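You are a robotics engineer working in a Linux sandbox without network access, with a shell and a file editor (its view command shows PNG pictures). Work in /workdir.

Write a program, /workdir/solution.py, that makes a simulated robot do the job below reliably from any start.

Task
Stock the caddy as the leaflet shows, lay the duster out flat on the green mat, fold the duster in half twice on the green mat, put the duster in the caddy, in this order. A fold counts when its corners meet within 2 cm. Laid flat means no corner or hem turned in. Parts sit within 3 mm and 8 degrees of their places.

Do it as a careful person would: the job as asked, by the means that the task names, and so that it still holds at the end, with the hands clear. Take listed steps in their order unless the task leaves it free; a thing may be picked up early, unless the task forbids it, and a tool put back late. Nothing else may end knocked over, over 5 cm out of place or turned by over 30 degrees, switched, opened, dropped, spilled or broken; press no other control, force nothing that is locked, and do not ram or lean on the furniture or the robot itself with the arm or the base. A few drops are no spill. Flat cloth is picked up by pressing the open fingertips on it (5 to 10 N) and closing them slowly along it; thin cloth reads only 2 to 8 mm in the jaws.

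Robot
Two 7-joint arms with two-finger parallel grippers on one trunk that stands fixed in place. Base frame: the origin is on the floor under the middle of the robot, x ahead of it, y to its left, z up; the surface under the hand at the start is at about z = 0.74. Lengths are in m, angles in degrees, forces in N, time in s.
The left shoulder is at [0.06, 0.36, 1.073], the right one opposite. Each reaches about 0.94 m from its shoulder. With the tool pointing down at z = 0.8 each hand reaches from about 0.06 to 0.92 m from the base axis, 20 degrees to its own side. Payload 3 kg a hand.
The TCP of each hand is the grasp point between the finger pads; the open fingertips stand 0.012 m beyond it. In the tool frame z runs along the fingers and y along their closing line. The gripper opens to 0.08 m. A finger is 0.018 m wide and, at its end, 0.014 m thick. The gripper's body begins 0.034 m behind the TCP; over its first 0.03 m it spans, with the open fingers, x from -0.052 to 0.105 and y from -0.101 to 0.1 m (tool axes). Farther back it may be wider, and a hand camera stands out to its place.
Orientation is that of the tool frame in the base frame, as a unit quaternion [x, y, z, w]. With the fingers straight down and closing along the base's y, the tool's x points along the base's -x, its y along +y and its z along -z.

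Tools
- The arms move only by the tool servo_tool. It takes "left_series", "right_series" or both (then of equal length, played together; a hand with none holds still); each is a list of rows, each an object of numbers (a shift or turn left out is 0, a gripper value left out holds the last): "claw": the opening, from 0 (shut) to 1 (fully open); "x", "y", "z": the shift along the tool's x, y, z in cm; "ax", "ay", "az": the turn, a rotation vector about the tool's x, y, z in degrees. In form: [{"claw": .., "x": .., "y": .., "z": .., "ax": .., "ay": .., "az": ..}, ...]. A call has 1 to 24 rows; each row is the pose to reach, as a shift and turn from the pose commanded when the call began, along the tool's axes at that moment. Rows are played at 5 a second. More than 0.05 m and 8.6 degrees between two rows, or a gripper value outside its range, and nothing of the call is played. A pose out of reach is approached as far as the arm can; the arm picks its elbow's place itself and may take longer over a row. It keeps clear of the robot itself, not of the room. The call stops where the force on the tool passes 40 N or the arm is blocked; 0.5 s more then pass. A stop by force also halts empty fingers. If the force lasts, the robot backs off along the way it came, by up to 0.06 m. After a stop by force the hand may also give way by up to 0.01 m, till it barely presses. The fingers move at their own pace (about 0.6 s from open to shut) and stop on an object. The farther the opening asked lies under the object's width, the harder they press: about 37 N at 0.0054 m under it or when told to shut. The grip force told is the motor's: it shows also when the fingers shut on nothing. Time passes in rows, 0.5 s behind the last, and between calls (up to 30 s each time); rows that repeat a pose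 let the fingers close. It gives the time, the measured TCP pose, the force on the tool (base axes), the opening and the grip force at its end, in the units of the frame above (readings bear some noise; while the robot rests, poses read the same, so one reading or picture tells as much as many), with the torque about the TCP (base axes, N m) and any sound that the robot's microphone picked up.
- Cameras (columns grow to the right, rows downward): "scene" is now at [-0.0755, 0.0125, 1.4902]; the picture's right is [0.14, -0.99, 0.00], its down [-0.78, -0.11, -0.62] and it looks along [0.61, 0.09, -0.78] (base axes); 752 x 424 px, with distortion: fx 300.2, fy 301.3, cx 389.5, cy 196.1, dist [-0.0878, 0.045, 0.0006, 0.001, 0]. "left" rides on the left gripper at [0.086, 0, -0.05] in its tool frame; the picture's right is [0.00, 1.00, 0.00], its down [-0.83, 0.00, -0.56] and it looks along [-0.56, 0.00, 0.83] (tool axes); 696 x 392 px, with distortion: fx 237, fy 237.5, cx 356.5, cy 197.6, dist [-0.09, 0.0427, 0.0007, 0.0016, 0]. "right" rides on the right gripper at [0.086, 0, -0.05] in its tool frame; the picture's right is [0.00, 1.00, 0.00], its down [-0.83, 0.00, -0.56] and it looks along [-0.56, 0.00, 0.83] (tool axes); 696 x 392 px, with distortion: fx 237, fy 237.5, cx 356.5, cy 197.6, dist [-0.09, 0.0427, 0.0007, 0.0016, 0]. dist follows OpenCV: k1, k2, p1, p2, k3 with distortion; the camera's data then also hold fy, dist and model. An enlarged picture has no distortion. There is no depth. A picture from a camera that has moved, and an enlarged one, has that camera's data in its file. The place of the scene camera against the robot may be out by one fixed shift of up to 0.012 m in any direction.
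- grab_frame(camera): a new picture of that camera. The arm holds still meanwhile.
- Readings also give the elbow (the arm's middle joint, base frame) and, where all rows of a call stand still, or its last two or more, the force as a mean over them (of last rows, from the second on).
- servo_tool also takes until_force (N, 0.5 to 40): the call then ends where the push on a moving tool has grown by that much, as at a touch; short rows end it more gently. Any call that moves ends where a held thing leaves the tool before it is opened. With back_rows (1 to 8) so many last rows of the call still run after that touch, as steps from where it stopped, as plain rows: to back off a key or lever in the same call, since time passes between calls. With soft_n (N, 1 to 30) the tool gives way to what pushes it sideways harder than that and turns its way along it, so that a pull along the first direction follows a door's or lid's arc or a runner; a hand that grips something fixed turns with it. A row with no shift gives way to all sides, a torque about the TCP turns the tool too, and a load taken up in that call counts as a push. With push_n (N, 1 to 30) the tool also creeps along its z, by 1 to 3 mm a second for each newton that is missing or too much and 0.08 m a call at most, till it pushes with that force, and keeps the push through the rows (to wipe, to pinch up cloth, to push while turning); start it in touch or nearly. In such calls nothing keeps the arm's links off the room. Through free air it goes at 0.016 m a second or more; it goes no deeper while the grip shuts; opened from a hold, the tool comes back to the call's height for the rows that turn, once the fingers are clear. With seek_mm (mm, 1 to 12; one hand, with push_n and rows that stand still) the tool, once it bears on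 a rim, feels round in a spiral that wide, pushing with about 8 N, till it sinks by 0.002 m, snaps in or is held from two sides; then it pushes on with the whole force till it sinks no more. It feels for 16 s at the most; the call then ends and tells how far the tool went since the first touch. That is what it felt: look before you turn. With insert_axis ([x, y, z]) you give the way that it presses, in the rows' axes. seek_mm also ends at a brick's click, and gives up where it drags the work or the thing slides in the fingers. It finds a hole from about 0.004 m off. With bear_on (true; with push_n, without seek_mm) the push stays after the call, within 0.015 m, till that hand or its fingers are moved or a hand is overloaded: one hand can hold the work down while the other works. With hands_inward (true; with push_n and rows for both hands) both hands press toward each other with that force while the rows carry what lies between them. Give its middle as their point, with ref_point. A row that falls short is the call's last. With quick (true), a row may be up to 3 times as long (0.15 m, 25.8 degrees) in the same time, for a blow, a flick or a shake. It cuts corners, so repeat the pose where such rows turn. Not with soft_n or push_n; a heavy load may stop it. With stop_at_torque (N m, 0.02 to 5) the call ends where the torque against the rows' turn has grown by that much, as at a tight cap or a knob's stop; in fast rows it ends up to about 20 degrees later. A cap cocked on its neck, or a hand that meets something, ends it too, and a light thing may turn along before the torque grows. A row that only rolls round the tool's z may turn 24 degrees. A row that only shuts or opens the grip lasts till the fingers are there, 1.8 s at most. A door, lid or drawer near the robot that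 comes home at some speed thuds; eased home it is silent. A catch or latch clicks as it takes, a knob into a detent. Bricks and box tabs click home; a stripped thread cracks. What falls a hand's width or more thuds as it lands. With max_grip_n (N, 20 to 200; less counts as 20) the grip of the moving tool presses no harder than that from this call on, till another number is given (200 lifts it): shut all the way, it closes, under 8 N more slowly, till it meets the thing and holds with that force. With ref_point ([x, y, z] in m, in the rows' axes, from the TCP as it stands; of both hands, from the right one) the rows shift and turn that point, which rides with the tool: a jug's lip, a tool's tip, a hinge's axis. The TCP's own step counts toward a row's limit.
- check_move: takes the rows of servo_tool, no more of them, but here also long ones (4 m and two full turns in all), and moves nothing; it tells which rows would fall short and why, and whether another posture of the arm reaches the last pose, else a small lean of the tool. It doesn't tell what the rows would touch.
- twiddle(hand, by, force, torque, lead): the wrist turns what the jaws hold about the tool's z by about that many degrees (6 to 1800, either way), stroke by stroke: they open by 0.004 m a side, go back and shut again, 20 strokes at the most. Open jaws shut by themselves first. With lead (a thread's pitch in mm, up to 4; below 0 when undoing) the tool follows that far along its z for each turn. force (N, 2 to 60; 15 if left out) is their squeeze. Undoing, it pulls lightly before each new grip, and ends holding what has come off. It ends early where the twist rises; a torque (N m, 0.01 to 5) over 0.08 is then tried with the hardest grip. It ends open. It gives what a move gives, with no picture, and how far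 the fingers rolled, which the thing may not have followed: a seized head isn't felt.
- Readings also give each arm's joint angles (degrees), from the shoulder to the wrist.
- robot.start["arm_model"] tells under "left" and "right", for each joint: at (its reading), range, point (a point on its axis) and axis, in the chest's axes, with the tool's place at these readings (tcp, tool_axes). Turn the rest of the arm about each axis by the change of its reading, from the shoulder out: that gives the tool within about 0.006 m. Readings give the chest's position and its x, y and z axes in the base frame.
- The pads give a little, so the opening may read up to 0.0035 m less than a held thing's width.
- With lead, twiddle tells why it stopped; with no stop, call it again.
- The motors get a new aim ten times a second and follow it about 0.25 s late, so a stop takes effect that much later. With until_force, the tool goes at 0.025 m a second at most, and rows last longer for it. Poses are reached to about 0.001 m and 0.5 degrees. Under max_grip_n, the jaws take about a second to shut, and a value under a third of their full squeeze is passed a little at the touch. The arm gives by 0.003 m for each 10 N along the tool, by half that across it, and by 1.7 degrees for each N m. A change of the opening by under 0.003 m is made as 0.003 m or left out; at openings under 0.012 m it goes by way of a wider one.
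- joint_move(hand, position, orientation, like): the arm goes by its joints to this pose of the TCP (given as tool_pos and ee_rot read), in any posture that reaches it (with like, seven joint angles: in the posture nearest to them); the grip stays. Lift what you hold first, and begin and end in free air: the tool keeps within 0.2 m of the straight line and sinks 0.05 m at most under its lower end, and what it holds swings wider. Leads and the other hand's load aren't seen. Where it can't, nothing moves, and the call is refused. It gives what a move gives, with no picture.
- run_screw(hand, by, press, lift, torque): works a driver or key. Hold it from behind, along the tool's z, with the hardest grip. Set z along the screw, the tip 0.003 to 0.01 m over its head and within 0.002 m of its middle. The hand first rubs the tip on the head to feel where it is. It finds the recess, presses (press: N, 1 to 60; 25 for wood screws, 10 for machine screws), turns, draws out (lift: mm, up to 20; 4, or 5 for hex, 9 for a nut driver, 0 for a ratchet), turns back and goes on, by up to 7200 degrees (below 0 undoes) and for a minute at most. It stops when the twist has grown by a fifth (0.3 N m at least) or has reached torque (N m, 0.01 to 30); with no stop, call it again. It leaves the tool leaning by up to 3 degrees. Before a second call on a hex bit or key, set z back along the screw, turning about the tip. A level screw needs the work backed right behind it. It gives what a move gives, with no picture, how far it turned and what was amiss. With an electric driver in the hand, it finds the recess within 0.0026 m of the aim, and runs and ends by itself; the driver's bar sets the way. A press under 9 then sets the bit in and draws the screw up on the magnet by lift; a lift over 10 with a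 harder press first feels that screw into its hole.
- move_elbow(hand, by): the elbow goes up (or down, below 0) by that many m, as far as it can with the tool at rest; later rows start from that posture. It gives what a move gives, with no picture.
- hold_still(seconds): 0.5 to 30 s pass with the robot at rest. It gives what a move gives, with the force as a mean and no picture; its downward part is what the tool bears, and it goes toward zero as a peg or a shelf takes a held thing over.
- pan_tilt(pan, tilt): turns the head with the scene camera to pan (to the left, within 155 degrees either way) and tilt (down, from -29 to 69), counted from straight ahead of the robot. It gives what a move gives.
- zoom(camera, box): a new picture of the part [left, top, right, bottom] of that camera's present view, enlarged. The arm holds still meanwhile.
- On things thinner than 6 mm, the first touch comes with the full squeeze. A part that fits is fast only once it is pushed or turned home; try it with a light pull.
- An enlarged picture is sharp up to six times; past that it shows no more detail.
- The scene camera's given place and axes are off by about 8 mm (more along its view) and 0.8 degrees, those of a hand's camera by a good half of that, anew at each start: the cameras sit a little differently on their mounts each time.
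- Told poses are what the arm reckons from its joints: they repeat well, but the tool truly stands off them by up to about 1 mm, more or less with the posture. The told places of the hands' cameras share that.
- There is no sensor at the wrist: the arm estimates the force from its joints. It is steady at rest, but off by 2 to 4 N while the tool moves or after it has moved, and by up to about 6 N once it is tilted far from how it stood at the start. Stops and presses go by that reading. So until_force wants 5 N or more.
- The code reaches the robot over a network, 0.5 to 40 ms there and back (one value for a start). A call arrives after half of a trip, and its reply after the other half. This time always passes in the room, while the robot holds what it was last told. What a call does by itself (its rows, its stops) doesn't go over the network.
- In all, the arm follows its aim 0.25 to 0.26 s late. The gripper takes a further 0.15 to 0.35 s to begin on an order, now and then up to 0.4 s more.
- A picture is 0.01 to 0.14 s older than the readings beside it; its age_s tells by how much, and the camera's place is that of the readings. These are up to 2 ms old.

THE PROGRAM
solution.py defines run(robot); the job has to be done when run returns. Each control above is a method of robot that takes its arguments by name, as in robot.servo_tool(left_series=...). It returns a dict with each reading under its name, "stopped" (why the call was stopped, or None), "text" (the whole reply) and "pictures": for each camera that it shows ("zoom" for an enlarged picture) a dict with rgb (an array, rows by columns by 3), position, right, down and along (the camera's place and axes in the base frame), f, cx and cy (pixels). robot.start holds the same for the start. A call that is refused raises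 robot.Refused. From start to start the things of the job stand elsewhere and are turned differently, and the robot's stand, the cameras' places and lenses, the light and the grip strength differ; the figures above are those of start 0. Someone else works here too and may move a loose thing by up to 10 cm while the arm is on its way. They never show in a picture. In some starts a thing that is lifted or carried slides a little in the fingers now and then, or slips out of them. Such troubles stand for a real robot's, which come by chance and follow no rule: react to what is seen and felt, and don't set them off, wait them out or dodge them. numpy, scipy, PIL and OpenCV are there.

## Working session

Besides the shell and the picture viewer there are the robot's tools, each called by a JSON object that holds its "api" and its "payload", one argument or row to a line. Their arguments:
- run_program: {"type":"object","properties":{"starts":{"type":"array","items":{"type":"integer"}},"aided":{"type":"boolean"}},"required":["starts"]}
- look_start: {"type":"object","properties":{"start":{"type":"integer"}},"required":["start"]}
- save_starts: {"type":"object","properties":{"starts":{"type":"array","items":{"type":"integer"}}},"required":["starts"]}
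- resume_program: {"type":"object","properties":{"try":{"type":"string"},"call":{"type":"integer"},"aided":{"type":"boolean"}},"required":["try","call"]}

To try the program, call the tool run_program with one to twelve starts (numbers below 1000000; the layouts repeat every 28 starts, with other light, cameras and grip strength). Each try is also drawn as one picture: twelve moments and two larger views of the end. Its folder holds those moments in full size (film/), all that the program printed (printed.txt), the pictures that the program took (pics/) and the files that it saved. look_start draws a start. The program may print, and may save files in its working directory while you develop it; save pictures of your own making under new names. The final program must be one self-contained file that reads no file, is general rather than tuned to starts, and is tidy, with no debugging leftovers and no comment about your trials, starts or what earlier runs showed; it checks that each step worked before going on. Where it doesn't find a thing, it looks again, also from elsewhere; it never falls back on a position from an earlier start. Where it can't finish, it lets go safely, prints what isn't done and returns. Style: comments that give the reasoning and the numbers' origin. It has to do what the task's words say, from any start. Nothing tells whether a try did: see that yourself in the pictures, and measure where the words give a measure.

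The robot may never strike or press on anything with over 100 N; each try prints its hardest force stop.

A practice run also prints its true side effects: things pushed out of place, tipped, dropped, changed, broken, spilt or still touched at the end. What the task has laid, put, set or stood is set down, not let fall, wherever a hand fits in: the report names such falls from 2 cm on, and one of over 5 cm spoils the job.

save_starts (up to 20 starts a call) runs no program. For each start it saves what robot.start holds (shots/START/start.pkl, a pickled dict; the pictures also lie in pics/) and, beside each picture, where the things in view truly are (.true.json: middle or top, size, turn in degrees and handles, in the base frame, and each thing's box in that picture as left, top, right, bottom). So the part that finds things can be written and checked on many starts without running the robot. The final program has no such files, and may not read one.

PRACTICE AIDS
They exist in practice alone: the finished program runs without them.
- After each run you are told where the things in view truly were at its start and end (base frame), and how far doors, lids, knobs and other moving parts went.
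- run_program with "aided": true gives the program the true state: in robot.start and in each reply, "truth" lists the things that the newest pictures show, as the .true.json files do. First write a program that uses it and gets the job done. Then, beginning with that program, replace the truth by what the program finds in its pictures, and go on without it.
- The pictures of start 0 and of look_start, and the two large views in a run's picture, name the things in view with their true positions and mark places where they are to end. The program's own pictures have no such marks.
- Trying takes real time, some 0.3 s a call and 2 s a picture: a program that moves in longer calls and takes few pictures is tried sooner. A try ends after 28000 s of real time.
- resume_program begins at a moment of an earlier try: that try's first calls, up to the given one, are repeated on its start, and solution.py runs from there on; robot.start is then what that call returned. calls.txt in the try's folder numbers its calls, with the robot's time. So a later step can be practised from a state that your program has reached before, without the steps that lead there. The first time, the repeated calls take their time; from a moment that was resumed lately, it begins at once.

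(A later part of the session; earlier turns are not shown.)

```bash
cd /workdir && ls && wc -l src/*.py && cat mk.sh && cat src/00_head.py src/10_geometry.py src/20_camera.py
```

```text
dev
layouts.txt
mk.sh
mont.py
pics
runs
shots
solution.py
src
start0
view
   70 src/00_head.py
   67 src/10_geometry.py
   94 src/20_camera.py
  330 src/30_arm.py
  111 src/40_table.py
  142 src/45_caddy.py
  232 src/50_parts.py
  326 src/55_stock.py
  110 src/60_outline.py
  326 src/65_duster.py
 1808 total
#!/bin/bash
# usage: mk.sh [dev files...]  -> solution.py
cd /workdir; cat src/*.py "$@" > solution.py && python3 -m pyflakes solution.py 2>/dev/null | head; python3 -c "import ast;ast.parse(open('solution.py').read())"
"""Stock the guitar care caddy, then lay out, fold and stow the duster.

Everything is worked out in the table's frame: its origin lies on the table top under the middle
of the green mat, x points away from the robot, y towards the caddy and z up. Lengths are in m and
angles in degrees, except that joint angles are in radians.
"""
import itertools
import math
from collections import namedtuple

import cv2
import numpy as np
from scipy import ndimage
from scipy.optimize import least_squares
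from scipy.spatial.transform import Rotation, Slerp

HANDS = ("left", "right")
UP = np.array([0.0, 0.0, 1.0])

# From the robot's description.
TABLE_HEIGHT = 0.74
FULL_OPENING = 0.08
TIP = 0.012                                   # the fingertips stand this far beyond the TCP
CAMERA = np.array([0.086, 0.0, -0.05])        # a hand's camera in the tool frame
ROW_SHIFT, ROW_TURN, ROWS = 0.045, 7.8, 24    # a little under the limits of servo_tool

# Sizes of the things of the job, measured in close pictures and by touch.
MAT_HALF = np.array([0.16, 0.17])
MAT_TOP = 0.002
TABLE_EDGES = np.array([-0.18, -0.185])       # the near one and the right one
RIM = 0.03                                    # height of the caddy
FELT = 0.006                                  # height of the caddy's floor
CADDY_HALF = np.array([0.128, 0.105])
SIDE = 0.25                                   # the duster is a square


class Unfinished(Exception):
    """A step of the job can't be done."""


# Colours relative to the grey of the table under the same light.
WHITE, BLACK, GRAPHITE = (1.2, 1.15, 1.1), (0.27, 0.26, 0.26), (0.42, 0.42, 0.43)
YELLOW, BRASS, RED, BLUE = (1.1, 0.85, 0.28), (0.8, 0.63, 0.3), (0.8, 0.3, 0.27), (0.33, 0.5, 0.8)
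BLACK_TOP, WHITE_TOP = (BLACK, (0.48, 0.48, 0.48)), (WHITE, (1.6, 1.55, 1.5))
RED_TOP, BLUE_TOP = (RED, (1.3, 0.68, 0.64)), (BLUE, (0.6, 0.85, 1.25))
BORE = (0.19, 0.11, 0.03), (0.2, 0.17, 0.11), (0.6, 0.6, 0.6)

# The parts in the leaflet's order, which fills the row of holes from left to right. `hole` is the
# place along that row, `grip` the TCP's height over the part's foot, `top` the colours of its upper
# end, and `sections` its body and cap as (from height, to height, half width, colour).
Part = namedtuple("Part", "name hole grip square top sections")
PARTS = [
    Part("guitar polish bottle", 0.0820, 0.063, False, BLACK_TOP, [(0, 0.063, 0.016, WHITE), (0.0713, 0.090, 0.0098, BLACK)]),
    Part("fret oil bottle", 0.0408, 0.052, False, BLACK_TOP, [(0, 0.052, 0.013, YELLOW), (0.0584, 0.074, 0.008, BLACK)]),
    Part("string wax stick", 0.0064, 0.058, False, RED_TOP, [(0, 0.068, 0.009, RED)]),
    Part("soundhole humidifier", -0.0253, 0.060, True, BLUE_TOP, [(0, 0.074, 0.0105, BLUE)]),
    Part("brass slide", -0.0600, 0.052, False, BORE, [(0, 0.060, 0.012, BRASS)]),
    Part("graphite tube", -0.0917, 0.056, False, WHITE_TOP, [(0, 0.038, 0.0075, GRAPHITE), (0.0426, 0.054, 0.0047, WHITE)]),
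]
HOLE_ROW = 0.100                              # from the caddy's middle towards its far end
PLAY = 0.001                                  # a hole is this much wider than its part, each side


def girth(part):
    """Half the part's width."""
    return part.sections[0][2]


def stature(part):
    return part.sections[-1][1]

# ---------------------------------------------------------------------------------- geometry

def unit(v):
    return np.asarray(v, float) / np.linalg.norm(v)


def length(v):
    return float(np.linalg.norm(v))


def at(xy, z):
    return np.array([xy[0], xy[1], z], float)


def way(degrees):
    return np.array([math.cos(math.radians(degrees)), math.sin(math.radians(degrees))])


def heading(v):
    return math.degrees(math.atan2(v[1], v[0]))


def leftward(v):
    return np.array([-v[1], v[0]])


def wrap(degrees, period=360):
    return (degrees + period / 2) % period - period / 2


def spin(degrees, axis=UP):
    return Rotation.from_rotvec(np.radians(degrees) * unit(axis)).as_matrix()


def angle_between(a, b):
    return math.degrees(Rotation.from_matrix(a.T @ b).magnitude())


def downward(side, lean=0.0):
    """Tool axes with the fingers down and the camera towards the heading `side`.

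    `lean` tips the fingers towards the camera's side. It turns about the closing line, so both
    fingers stay level and can still grip an upright thing or press on the mat together."""
    return spin(side) @ spin(-lean, [0, 1, 0]) @ np.diag([1.0, -1.0, -1.0])


class Solid:
    """A box, or a cylinder along its third axis, that the arms keep clear of."""

    def __init__(self, centre, half, axes=np.eye(3), rod=False):
        self.centre, self.half, self.axes, self.rod = np.array(centre), np.array(half), axes, rod

    def distance(self, points):
        local = np.abs((points - self.centre) @ self.axes)
        if self.rod:
            local[..., 0] = local[..., 1] = np.hypot(local[..., 0], local[..., 1])
        out = local - self.half
        if self.rod:
            out = out[..., 1:]
        return np.linalg.norm(np.maximum(out, 0), axis=-1) + np.minimum(out.max(-1), 0)


def block(x, y, top):
    """The box that stands on the table between these x and these y."""
    return Solid([np.mean(x), np.mean(y), top / 2], [np.ptp(x) / 2, np.ptp(y) / 2, top / 2])


# ----------------------------------------------------------------------------------- cameras

class View:
    """A picture with its camera's place and axes (right, down, along) and the table's grey in it."""

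    def __init__(self, camera, picture, position, axes, grey, opening):
        self.camera, self.picture, self.position, self.axes, self.grey = camera, picture, position, axes, grey
        self.rgb = np.asarray(picture["rgb"], np.float32)
        self.focal = np.array([picture["f"], picture.get("fy", picture["f"])])
        self.middle = np.array([picture["cx"], picture["cy"]])
        self.dist = picture.get("dist", [0.0] * 5)
        self.shades = np.log(cv2.GaussianBlur(self.rgb, (0, 0), 0.6) / np.float32(grey) + 0.08)
        self.likenesses = {}
        self.opening = opening

    def pixels(self, points):
        """Where the points show in the picture, and whether they do."""
        local = (np.asarray(points) - self.position) @ self.axes
        depth = np.maximum(local[..., 2], 1e-3)
        x, y = local[..., 0] / depth, local[..., 1] / depth
        k1, k2, p1, p2 = self.dist[:4]
        r2 = x * x + y * y
        k = 1 + k1 * r2 + k2 * r2 * r2
        uv = np.stack([x * k + 2 * p1 * x * y + p2 * (r2 + 2 * x * x),
                       y * k + p1 * (r2 + 2 * y * y) + 2 * p2 * x * y], -1) * self.focal + self.middle
        seen = (local[..., 2] > 0.02) & (uv >= 0).all(-1) & (uv <= np.array(self.rgb.shape[1::-1]) - 1).all(-1)
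        if self.camera in HANDS:
            # The fingers, 0.105 from the camera, begin 17 degrees below its axis, and the body at 37.
            seen &= y < np.where(np.abs(x) < self.opening / 2 / 0.105, math.tan(math.radians(36)), math.tan(math.radians(15.5)))
        return uv, seen

    def colours(self, points, image=None):
        """The colours at these points (or the values of another image of the same size)."""
        image = self.rgb if image is None else image
        uv, seen = self.pixels(points)
        layers = image.reshape(image.shape[:2] + (-1,))
        values = np.stack([ndimage.map_coordinates(layers[..., i], [uv[..., 1], uv[..., 0]], order=1, mode="nearest")
                           for i in range(layers.shape[2])], -1)
        return (values if image.ndim == 3 else values[..., 0]), seen

    def likeness(self, colour):
        """From 0 to 1 for each pixel. Shade changes brightness far more than hue, so hue counts more."""
        if colour not in self.likenesses:
            off = self.shades - np.log(np.float32(colour) + 0.08)
            light = off.mean(-1)
            hue = np.linalg.norm(off - light[..., None], axis=-1)
            coloured = np.ptp(colour) > 0.2 * max(colour)
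            self.likenesses[colour] = 1 / (1 + (light / (0.55 if coloured else 0.35)) ** 4 + (hue / (0.22 if coloured else 0.1)) ** 4)
        return self.likenesses[colour]


def level_grid(centre, half, z, step):
    """Points on a level plane; rows run along x and columns along y."""
    half = np.broadcast_to(half, 2)
    x, y = (centre[i] + np.arange(-round(half[i] / step), round(half[i] / step) + 1) * step for i in (0, 1))
    return np.stack(np.broadcast_arrays(x[:, None], y[None, :], z), -1).astype(float)


def blobs(mask):
    """The connected parts of a mask, largest first."""
    labels, count = ndimage.label(mask)
    order = np.argsort(-np.bincount(labels.ravel(), minlength=count + 1)[1:])
    return (labels == i + 1 for i in order)


def edge_offsets(view, points, normals, reach, signal, contrast, run=0.003):
    """How far along its normal from each point `signal` of the colour falls; NaN where it doesn't.

    The profile is averaged over `run` either way along the edge, against the grain of the picture."""
    steps = np.linspace(-reach, reach, 41)
    along = np.cross(normals, UP)[:, None, None] * np.linspace(-run, run, 5)[None, None, :, None]
    rgb, seen = view.colours(points[:, None, None] + normals[:, None, None] * steps[None, :, None, None] + along)
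    profiles = signal(rgb).mean(2)
    offsets = np.full(len(points), np.nan)
    for i, profile in enumerate(profiles):
        inside, outside = np.median(profile[:7]), np.median(profile[-7:])
        level = profile - (inside + outside) / 2
        falls = np.flatnonzero((level[:-1] > 0) & (level[1:] <= 0))
        if seen[i].all() and inside - outside > contrast and len(falls) == 1:
            j = falls[0]
            offsets[i] = steps[j] + (steps[1] - steps[0]) * level[j] / (level[j] - level[j + 1])
    return offsets


def greenness(rgb):
    """High on the mat, and about nil on all that borders on it: grey table, wood, floor, duster."""
    return np.maximum(0, 2 * rgb[..., 1] - rgb[..., 0] - np.maximum(rgb[..., 0], rgb[..., 2]))


def soften(misses):
    """Residuals whose squares grow ever more slowly beyond 1, so that stray points count little."""
    return np.sign(misses) * np.sqrt(np.log1p(misses ** 2))
```

```bash
cd /workdir && cat src/30_arm.py src/40_table.py
```

```text
# -------------------------------------------------------------------------------------- arms

def hand_points(opening):
    """Points on the outside of the gripper in the tool frame, close enough to meet a thin tube.

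    The body is 0.064 thick; only its plug and the camera stand out to the told limits."""
    body = itertools.product(np.linspace(-0.032, 0.032, 6), np.linspace(-0.101, 0.101, 17), [-0.034])
    shoulders = itertools.product([-0.032, 0.032], np.linspace(-0.101, 0.101, 5), [-0.1])
    plug = itertools.product([-0.052], [-0.03, 0.0, 0.03], [-0.045, -0.1])
    camera = itertools.product([0.05, 0.065, 0.08, 0.093, 0.105], [-0.024, -0.008, 0.008, 0.024], [-0.034])
    profile = [(0, TIP), (0.007, TIP), (0.014, TIP), (0.014, -0.004), (0.021, -0.015), (0.028, -0.025)]
    fingers = [(x, s * (opening / 2 + y), z) for x in (-0.009, 0, 0.009) for s in (-1, 1) for y, z in profile]
    return np.array([*body, *shoulders, *plug, *camera, (0.112, 0, -0.07), *fingers])


class Arm:
    """Kinematics of one arm from robot.start["arm_model"], for many postures at once."""

    # Balls that fill the hand and the wrist: x, y, z in the tool frame, and the radius.
    HAND_BALLS = np.array([[0, 0, -0.012, 0.026], [0.086, 0, -0.055, 0.028], [-0.035, 0, -0.075, 0.02]]
                          + [[0, y, -0.066, 0.036] for y in (-0.07, -0.035, 0, 0.035, 0.07)]
                          + [[0, 0, -0.13, 0.05], [0, 0, -0.185, 0.055], [0, 0, -0.24, 0.055]])
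    RADII = np.r_[HAND_BALLS[:, 3], 0.075, 0.07, 0.065, 0.065, 0.08, 0.07, 0.07, 0.08]

    def __init__(self, model, origin, axes):
        self.zero = np.radians(model["at"])
        self.low, self.high = np.radians(model["range"]).T
        self.points = np.array(model["point"]) @ axes.T + origin
        self.axes = np.array([unit(axes @ a) for a in model["axis"]])
        self.tcp = axes @ model["tcp"] + origin
        self.tool = Rotation.from_matrix(axes @ np.transpose(model["tool_axes"])).as_matrix()
        self.shoulder = self.points[0]

    def forward(self, q):
        """TCP, tool axes, and the point and axis of each joint."""
        turn, shift = np.tile(np.eye(3), (len(q), 1, 1)), np.zeros((len(q), 3))
        points, axes = np.zeros((2, len(q), 7, 3))
        for i in range(7):
            points[:, i], axes[:, i] = turn @ self.points[i] + shift, turn @ self.axes[i]
            cross, by = np.cross(np.eye(3), self.axes[i]), (q[:, i] - self.zero[i])[:, None, None]
            turn = turn @ (np.eye(3) + np.sin(by) * cross + (1 - np.cos(by)) * (cross @ cross))
            shift = points[:, i] - turn @ self.points[i]
        return turn @ self.tcp + shift, turn @ self.tool, points, axes

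    def guess(self, p, R):
        """The elbow-up posture, swung towards p and rolled towards R."""
        q = np.tile(np.radians([0.0, 15, 0, 125, 0, 40, 0]), (len(p), 1))
        tcp, tool, _, axes = (a[0] for a in self.forward(q[:1]))
        out = p - self.shoulder
        swing = wrap(np.degrees(np.arctan2(out[:, 1], out[:, 0])) - heading(tcp - self.shoulder))
        roll = np.degrees(np.arctan2(R[:, 1, 1], R[:, 0, 1])) - heading(tool[:, 1]) - swing
        middle = np.degrees(self.low[6] + self.high[6]) / 2
        q[:, 0] = np.radians(swing * np.sign(axes[0, 2]))
        q[:, 6] = np.radians(middle + wrap(roll * np.sign(axes[6, 2]) - middle))
        return q

    def solve(self, p, R, q, steps=12):
        """Postures near q that bring the tool to p and R, and by how much they miss.

        Damped least squares; the spare freedom keeps the elbow upright, as the robot does."""
        for _ in range(steps):
            q = np.clip(q, self.low, self.high)
            tcp, tool, points, axes = self.forward(q)
            miss = np.c_[p - tcp, 0.3 * Rotation.from_matrix(R @ tool.transpose(0, 2, 1)).as_rotvec()]
            J = np.concatenate([np.cross(axes, tcp[:, None] - points), 0.3 * axes], 2).transpose(0, 2, 1)
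            wish = -0.3 * q * [0, 0, 1, 0, 0, 0, 0]
            step = np.linalg.solve(J @ J.transpose(0, 2, 1) + 3e-4 * np.eye(6), miss[..., None] - J @ wish[..., None])
            step = (J.transpose(0, 2, 1) @ step)[..., 0] + wish
            q = q + step / np.maximum(1, np.abs(step).max(1) / 0.4)[:, None]
        return np.clip(q, self.low, self.high), np.linalg.norm(miss, axis=1)

    def strain(self, q):
        """0 in the free range; 1 for each joint at its limit or for an elbow all but straight."""
        low = np.where(np.arange(7) == 3, np.radians(30), self.low)
        room = np.degrees(np.minimum(q - low, self.high - q)) / [15, 15, 15, 9, 15, 15, 20]
        return (np.maximum(0, 1 - room) ** 2).sum(-1)

    def balls(self, q):
        """Centres of the balls that fill the arm, from the fingers up to the shoulder."""
        tcp, tool, points, _ = self.forward(q)
        shoulder, upper, elbow, wrist = points[:, 0], points[:, 2], points[:, 3], points[:, 5]
        links = [wrist + (elbow - wrist) * f for f in (0, 0.25, 0.5, 0.75, 1)]
        links += [shoulder + (upper - shoulder) * f for f in (0.8, 0.4, 0)]
        return np.concatenate([tcp[:, None] + self.HAND_BALLS[:, :3] @ tool.transpose(0, 2, 1), np.stack(links, 1)], 1)


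def arms_apart(balls, others):
    """The gap between two arms for each pair of postures."""
    gaps = np.linalg.norm(balls[:, :, None] - others[:, None], axis=-1) - Arm.RADII[:, None] - Arm.RADII
    return gaps.min((1, 2))


def other(hand):
    return HANDS[hand == "left"]


class Rig:
    """The robot as seen from the table: readings, pictures, planning and moves."""

    def __init__(self, robot):
        self.robot, self.last = robot, robot.start
        self.mounts = {hand: np.zeros(6) for hand in HANDS}   # each camera's shift and turn off its told place
        self.greys = {camera: np.full(3, 140.0) for camera in HANDS + ("scene",)}
        self.loads = {hand: np.zeros((0, 3)) for hand in HANDS}   # points of what a hand holds, in its frame
        self.solids = {}
        self.set_frame(np.array([0, 0, TABLE_HEIGHT]), np.eye(3))

    def set_frame(self, origin, axes):
        self.origin, self.axes = origin, axes
        start = self.robot.start
        chest = axes.T @ (start["chest position"] - origin), axes.T @ np.transpose(start["chest axes"])
        self.arms = {hand: Arm(start["arm_model"][hand], *chest) for hand in HANDS}

    def shift_frame(self, shift, turn):
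        self.set_frame(self.origin + self.axes @ shift, self.axes @ spin(turn))

    def call(self, name, **arguments):
        try:
            reply = getattr(self.robot, name)(**arguments)
        except self.robot.Refused as refusal:
            return {"stopped": "refused: %s" % refusal}
        if "left_tool_pos" in reply:
            self.last = reply
        return reply

    # Readings and pictures.

    def pose(self, hand):
        return (self.axes.T @ (self.last[hand + "_tool_pos"] - self.origin),
                self.axes.T @ Rotation.from_quat(self.last[hand + "_ee_rot"]).as_matrix())

    def joints(self, hand):
        return np.radians(self.last[hand + "_joint angles"])[None]

    def opening(self, hand):
        return self.last[hand + "_width"]

    def force(self, hand):
        return self.axes.T @ self.last[hand + "_ft_force"]

    def view(self, camera, picture):
        position = self.axes.T @ (picture["position"] - self.origin)
        axes = self.axes.T @ np.stack([picture[k] for k in ("right", "down", "along")], 1)
        if camera in HANDS:
            mount = self.mounts[camera]
            position, axes = position + axes @ mount[:3], axes @ Rotation.from_rotvec(mount[3:]).as_matrix()
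        return View(camera, picture, position, axes, self.greys[camera], self.opening(camera) if camera in HANDS else 0)

    def look(self, camera):
        return self.view(camera, self.call("grab_frame", camera=camera)["pictures"][camera])

    def zoom(self, view, points):
        """An enlargement of the part of `view` that holds these points."""
        uv = view.pixels(np.reshape(points, (-1, 3)))[0]
        size = np.array(view.rgb.shape[1::-1])
        low = np.clip(uv.min(0), 0, size - 20)
        box = np.r_[low, np.clip(uv.max(0), low + 20, size)]
        return self.view(view.camera, self.call("zoom", camera=view.camera, box=box.tolist())["pictures"]["zoom"])

    # Planning.

    def clearance(self, hand, q, opening, ignore=()):
        """For each posture, the smallest gap between this arm and the things in the room."""
        arm = self.arms[hand]
        tcp, tool = arm.forward(q)[:2]
        points = tcp[:, None] + np.r_[hand_points(opening), self.loads[hand]] @ tool.transpose(0, 2, 1)
        balls = arm.balls(q)[:, 8:-3]
        gap = np.full(len(q), 0.1)
        for name, solid in self.solids.items():
            if name not in ignore:
                gap = np.minimum(gap, (solid.distance(balls) - arm.RADII[8:-3]).min(1))
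                near = solid.distance(tcp) < 0.2
                gap[near] = np.minimum(gap[near], solid.distance(points[near]).min(1))
        return gap

    def weigh(self, hand, paths, opening=FULL_OPENING, ignore=(), start=None):
        """Cost and postures of each path (a list of poses); a cost over 10 rules a path out.

        The cost rises as joints near their limits and as gaps shrink below 25 mm."""
        arm = self.arms[hand]
        P, R = (np.array([[pose[i] for pose in path] for path in paths]) for i in (0, 1))
        q = arm.guess(P[:, 0], R[:, 0]) if start is None else np.repeat(start, len(P), 0)
        postures, cost = [], np.zeros(len(P))
        for k in range(P.shape[1]):
            q, miss = arm.solve(P[:, k], R[:, k], q, 12 if k else 25)
            tight = np.maximum(0, 1 - self.clearance(hand, q, opening, ignore) / 0.025)
            cost = np.maximum(cost, 8 * arm.strain(q) + 3000 * np.maximum(0, miss - 0.001) + 10 * tight ** 2)
            postures.append(q)
        return cost, np.stack(postures, 1)

    def effort(self, hand, q):
        """A small cost for how far the joints have to go to these postures."""
        return 0.2 * np.abs(q - self.joints(hand)).max(-1)

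    # Moves.

    def play(self, tracks, **options):
        """Send rows of (position, axes, opening or None) for one hand or both; None unless stopped."""
        for first in range(0, max(map(len, tracks.values())), ROWS):
            series = {}
            for hand, track in tracks.items():
                p0, R0 = self.pose(hand)
                if length(track[first][0] - p0) > 0.049 or angle_between(track[first][1], R0) > 8.4:
                    return "the %s arm has fallen short" % hand
                series[hand + "_series"] = rows = []
                for p, R, opening in track[first:first + ROWS]:
                    step = np.r_[100 * R0.T @ (p - p0), Rotation.from_matrix(R0.T @ R).as_rotvec(degrees=True)]
                    rows.append(dict(zip(("x", "y", "z", "ax", "ay", "az"), step.tolist())))
                    if opening is not None:
                        rows[-1]["claw"] = float(np.clip(opening / FULL_OPENING, 0, 1))
            stopped = self.call("servo_tool", **series, **options)["stopped"]
            if stopped:
                return stopped
        return None

    def glide(self, paths, speed=0.2, opening=None, ease=2, rest=0, **options):
        """Go through the poses of each hand's path in step, gathering speed over `ease` rows."""
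        paths = {hand: [self.pose(hand)] + list(path) for hand, path in paths.items()}
        spans = np.max([[max(length(b[0] - a[0]) / min(speed / 5, ROW_SHIFT), angle_between(a[1], b[1]) / ROW_TURN, 1e-3)
                         for a, b in zip(path, path[1:])] for path in paths.values()], 0)
        marks = np.r_[0, np.cumsum(spans)]
        count = math.ceil(marks[-1]) + 2 * (ease - 1)
        pace = np.minimum(ease, np.minimum(np.arange(1, count + 1), np.arange(count, 0, -1)))
        times = np.minimum(np.cumsum(pace) / pace.sum(), 1) * marks[-1]
        times = np.r_[times, [marks[-1]] * rest]
        tracks = {}
        for hand, path in paths.items():
            positions = np.stack([np.interp(times, marks, [p[i] for p, _ in path]) for i in range(3)], 1)
            axes = Slerp(marks, Rotation.from_matrix([R for _, R in path]))(times).as_matrix()
            tracks[hand] = [(p, R, opening) for p, R in zip(positions, axes)]
        return self.play(tracks, **options)

    def route(self, hand, goal, posture, floor=0.0, opening=FULL_OPENING):
        """Poses that lead to the goal over everything in the way, and their smallest gap.

        The hand rises, crosses as the joints would (which keeps the wrist's roll in range and the
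        hand off its own shoulder) and comes down. The lowest crossing with room to spare is taken."""
        arm, (p, R), best = self.arms[hand], self.pose(hand), None
        others = self.arms[other(hand)].balls(self.joints(other(hand)))
        for height in floor + np.array([0, 0.03, 0.06, 0.1, 0.14, 0.19, 0.24, 0.3, 0.36]):
            ends = np.array([at(p, max(p[2], height)), at(goal[0], max(goal[0][2], height))])
            q = arm.solve(ends, np.array([R, goal[1]]), np.r_[self.joints(hand), posture[None]])[0]
            share = np.linspace(0, 1, 13)[:, None]
            q = q[0] + (q[1] - q[0]) * share
            tcp, tool = arm.forward(q)[:2]
            tcp[:, 2] = ends[0, 2] + (ends[1, 2] - ends[0, 2]) * share[:, 0]
            q, miss = arm.solve(tcp, tool, q, 6)
            gaps = np.minimum(self.clearance(hand, q, opening), arms_apart(arm.balls(q), others))
            gap = (gaps - 3 * miss).min()
            if best is None or gap > best[1] + 0.003:
                best = list(zip(tcp, tool)) + [goal], gap
            if gap > 0.025:
                break
        return best

    def travel(self, hand, goal, posture=None, floor=0.0, opening=None, speed=0.22):
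        """Bring the tool to the goal through free air; the other arm makes way if it has to."""
        if posture is None:
            posture = self.weigh(hand, [[goal]])[1][0, 0]
        for _ in range(3):
            span = max(self.opening(hand), opening or 0)
            path, gap = self.route(hand, goal, posture, floor, span)
            if gap < 0.015 and not self.parked(other(hand)) and not len(self.loads[other(hand)]):
                self.park(other(hand))
                path = self.route(hand, goal, posture, floor, span)[0]
            if "left the tool" in (self.glide({hand: path}, speed, opening) or ""):
                return False
            if self.reached(hand, goal):
                return True
        return False

    def reached(self, hand, goal, within=0.005):
        p, R = self.pose(hand)
        return length(p - goal[0]) < within and angle_between(R, goal[1]) < 3

    def parking(self, hand):
        """A pose out to the arm's own side, higher than the leaflets, the tallest things about."""
        swing = heading(self.axes[0]) + (65 if hand == "left" else -65)
        return at(self.arms[hand].shoulder[:2] + 0.4 * way(swing), 0.36), downward(swing + 180)

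    def parked(self, hand):
        return length(self.pose(hand)[0] - self.parking(hand)[0]) < 0.03

    def park(self, hand):
        goal = self.parking(hand)
        for attempt in range(3):
            if self.parked(hand):
                break
            if attempt:
                # The robot stalls an arm that is too near the other one, till the hands part.
                (p, R), (q, S) = self.pose(hand), self.pose(other(hand))
                away = at(0.04 * unit((p - q)[:2]), 0.02)
                self.glide({hand: [(p + away, R)], other(hand): [(q + away * [-1, -1, 1], S)]}, 0.1)
            posture = self.weigh(hand, [[goal]])[1][0, 0]
            self.glide({hand: self.route(hand, goal, posture, opening=self.opening(hand))[0]}, 0.22)
            if self.parked(hand) and np.abs(self.joints(hand) - posture).max() > 1:
                # The elbow wanders from move to move; out here it can be set upright again.
                self.call("joint_move", hand=hand, position=self.last[hand + "_tool_pos"], orientation=self.last[hand + "_ee_rot"],
                          like=np.degrees(posture).tolist())

    def set_opening(self, hands, opening, rows=4):
        """The fingers begin up to 0.75 s late, so the pose is repeated till they are there."""
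        rows = [{"claw": float(opening / FULL_OPENING)}] * rows
        return self.call("servo_tool", **{hand + "_series": rows for hand in hands})["stopped"]


def vantage(target, distance, side, lean):
    """The tool's pose from which its camera has the target in the middle of its free field.

    That field runs from the picture's top (-6 degrees off the tool's z) to the fingers (50)."""
    R = downward(side, lean)
    sight = R @ [-math.sin(math.radians(22)), 0, math.cos(math.radians(22))]
    return np.asarray(target) - distance * sight - R @ CAMERA, R


def look_from(rig, hands, target, distance, sides=range(0, 360, 15), leans=(22, 10, 0), opening=None):
    """Look at the target from the first of the leans that comes easily to one of these hands."""
    options = []
    for hand in hands:
        poses = [vantage(target, distance, side, lean) for lean in leans for side in sides]
        cost, q = rig.weigh(hand, [[pose] for pose in poses])
        cost += rig.effort(hand, q[:, 0]) + 0.8 * np.repeat(np.arange(len(leans)), len(sides))
        i = np.argmin(cost)
        options.append((cost[i], hand, poses[i], q[i, 0]))
    _, hand, pose, posture = min(options, key=lambda option: option[0])
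    rig.park(other(hand))
    rig.travel(hand, pose, posture, opening=opening)
    return rig.look(hand)


# --------------------------------------------------------------------------------- the table

def mat_in(view):
    """Middle and heading of the mat in a picture of the room, or None."""
    step = 0.004
    grid = level_grid([0.5, 0], [0.55, 0.9], MAT_TOP, step)
    rgb, seen = view.colours(grid)
    green = ndimage.binary_opening(seen & (greenness(rgb) > 0.1 * rgb.sum(-1)), iterations=2)
    for blob in itertools.islice(blobs(green), 3):
        corners = cv2.boxPoints(cv2.minAreaRect(grid[blob][:, :2].astype(np.float32))).astype(float)
        sides = corners[1] - corners[0], corners[2] - corners[1]
        if all(0.28 < length(side) < 0.38 for side in sides) and blob.sum() * step ** 2 > 0.06:
            # Of the mat's four headings, the table's x is the one that points away from the robot.
            middle = corners.mean(0)
            return middle, heading(middle) + wrap(heading(sides[0]) - heading(middle), 90)
    return None


def find_table(rig):
    """Set the table's frame roughly, from the head's camera."""
    found = mat_in(rig.view("scene", rig.robot.start["pictures"]["scene"]))
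    for pan in (0, 30, -30, 60, -60):
        if found:
            break
        for hand in HANDS:
            rig.park(hand)
        rig.call("pan_tilt", pan=pan, tilt=52)
        found = mat_in(rig.look("scene"))
    if not found:
        raise Unfinished("the green mat is nowhere to be seen")
    rig.shift_frame(at(found[0], 0), found[1])
    keep_out(rig)


def keep_out(rig):
    """Behind the table stands the wall, and the benches to either side carry other people's work
    and leaflets; on the right it is an amplifier, low at its near corner. Until the caddy's half of
    the table has been looked at, it counts as full up to the height of the tallest part."""
    rig.solids.update({"wall": block([0.47, 0.6], [-1.5, 1.5], 1.5),
                       "chassis": block([0.106, 0.47], [-1.5, -0.225], 0.05),
                       "valves": block([0.09, 0.47], [-1.5, -0.29], 0.16),
                       "transformer": block([0.18, 0.47], [-1.5, -0.23], 0.13),
                       "right leaflet": block([0.29, 0.47], [-1.5, -0.2], 0.275),
                       "left bench": block([-0.2, 0.47], [0.56, 1.5], 0.05),
                       "left leaflet": block([0.25, 0.47], [0.56, 1.5], 0.275),
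                       "leaflet": block([0.185, 0.47], [0.05, 0.53], 0.275),
                       "unseen": block([-0.2, 0.47], [0.18, 0.56], 0.1)})


def mat_edges(view, reach):
    """Points of the mat's outline that show in the view, each with its side's outward normal."""
    normals = np.repeat([[1.0, 0, 0], [0, 1, 0], [-1, 0, 0], [0, -1, 0]], 20, 0)
    along = np.cross(UP, normals) * np.tile(np.linspace(-0.92, 0.92, 20), 4)[:, None]
    points = (normals + along) * at(MAT_HALF, 0) + MAT_TOP * UP
    offsets = edge_offsets(view, points, normals, reach, greenness, 20)
    found = np.isfinite(offsets)
    return (points + normals * offsets[:, None])[found], normals[found]


def fit_mount(views, mount, reach, move_mat):
    """The camera's shift and turn, and the mat's, that best line up the mat's edges in all views."""
    sights = []
    for view in views:
        points, normals = mat_edges(view, reach)
        sights.append((view, (points - view.position) @ view.axes, normals))
    # Expected errors: the camera's as told; the mat's as left by the head's camera.
    spread = np.r_[[0.005] * 3, [0.01] * 3, [0.02, 0.02, 2.0] if move_mat else [3e-4, 3e-4, 0.05]]

    def misses(x):
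        out = []
        for view, rays, normals in sights:
            origin = view.position + view.axes @ x[:3] - at(x[6:8], 0)
            rays = rays @ (view.axes @ Rotation.from_rotvec(x[3:6]).as_matrix()).T
            points = (origin + rays * ((MAT_TOP - origin[2]) / rays[:, 2:])) @ spin(x[8])
            out.append((points * normals).sum(1) - np.abs(normals[:, :2]) @ MAT_HALF)
        return np.concatenate(out)

    x = least_squares(lambda x: np.r_[soften(misses(x) / (reach / 6)), (x + np.r_[mount, 0, 0, 0]) / spread],
                      np.zeros(9), x_scale=spread).x
    return x, np.abs(misses(x))


def calibrate(rig, hand, move_mat):
    """Find how a hand's camera really sits, from views of the mat with the wrist rolled widely.

    The told place is out by some 5 mm, which is more than the play of the parts in their holes."""
    for far in (0.36, 0.32, 0.40):
        # Far views tell the camera's turn; near ones, of one corner from both sides, tell its shift.
        tours = [[vantage([0, -0.06, 0], far, side - roll, 0), vantage(corner, 0.18, side - roll, 0), vantage([0, 0, 0], far, side, 15),
                  vantage(corner, 0.18, side + roll, 0), vantage([0, 0.12, 0], far, side + roll, 0)]
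                 for side in range(0, 360, 20) for roll in (-75, 75) for corner in ([-0.13, -0.14, 0], [0.13, 0.14, 0], [-0.13, 0.14, 0])]
        cost, q = rig.weigh(hand, tours)
        best = np.argmin(cost + rig.effort(hand, q[:, 0]))
        views = []
        for pose, posture in zip(tours[best], q[best]):
            rig.travel(hand, pose, posture, opening=FULL_OPENING)
            views.append(rig.look(hand))
        for reach in (0.04, 0.015, 0.006, 0.005):
            x, misses = fit_mount(views, rig.mounts[hand], reach, move_mat)
            rig.mounts[hand] = rig.mounts[hand] + x[:6]
            if move_mat:
                rig.shift_frame(at(x[6:8], 0), x[8])
            views = [rig.view(hand, view.picture) for view in views]
        if len(misses) > 110 and np.median(misses) < 0.001:
            # The table is lighter than the mat by these factors, whatever the camera's colour cast.
            rgb, seen = views[2].colours(level_grid([0, 0], MAT_HALF, MAT_TOP, 0.01))
            rig.greys[hand] = np.median(rgb[seen & (greenness(rgb) > 20)], 0) * [1.75, 1.27, 1.56]
            return [rig.view(hand, view.picture) for view in views]
    raise Unfinished("the %s camera can't be lined up with the mat" % hand)
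```

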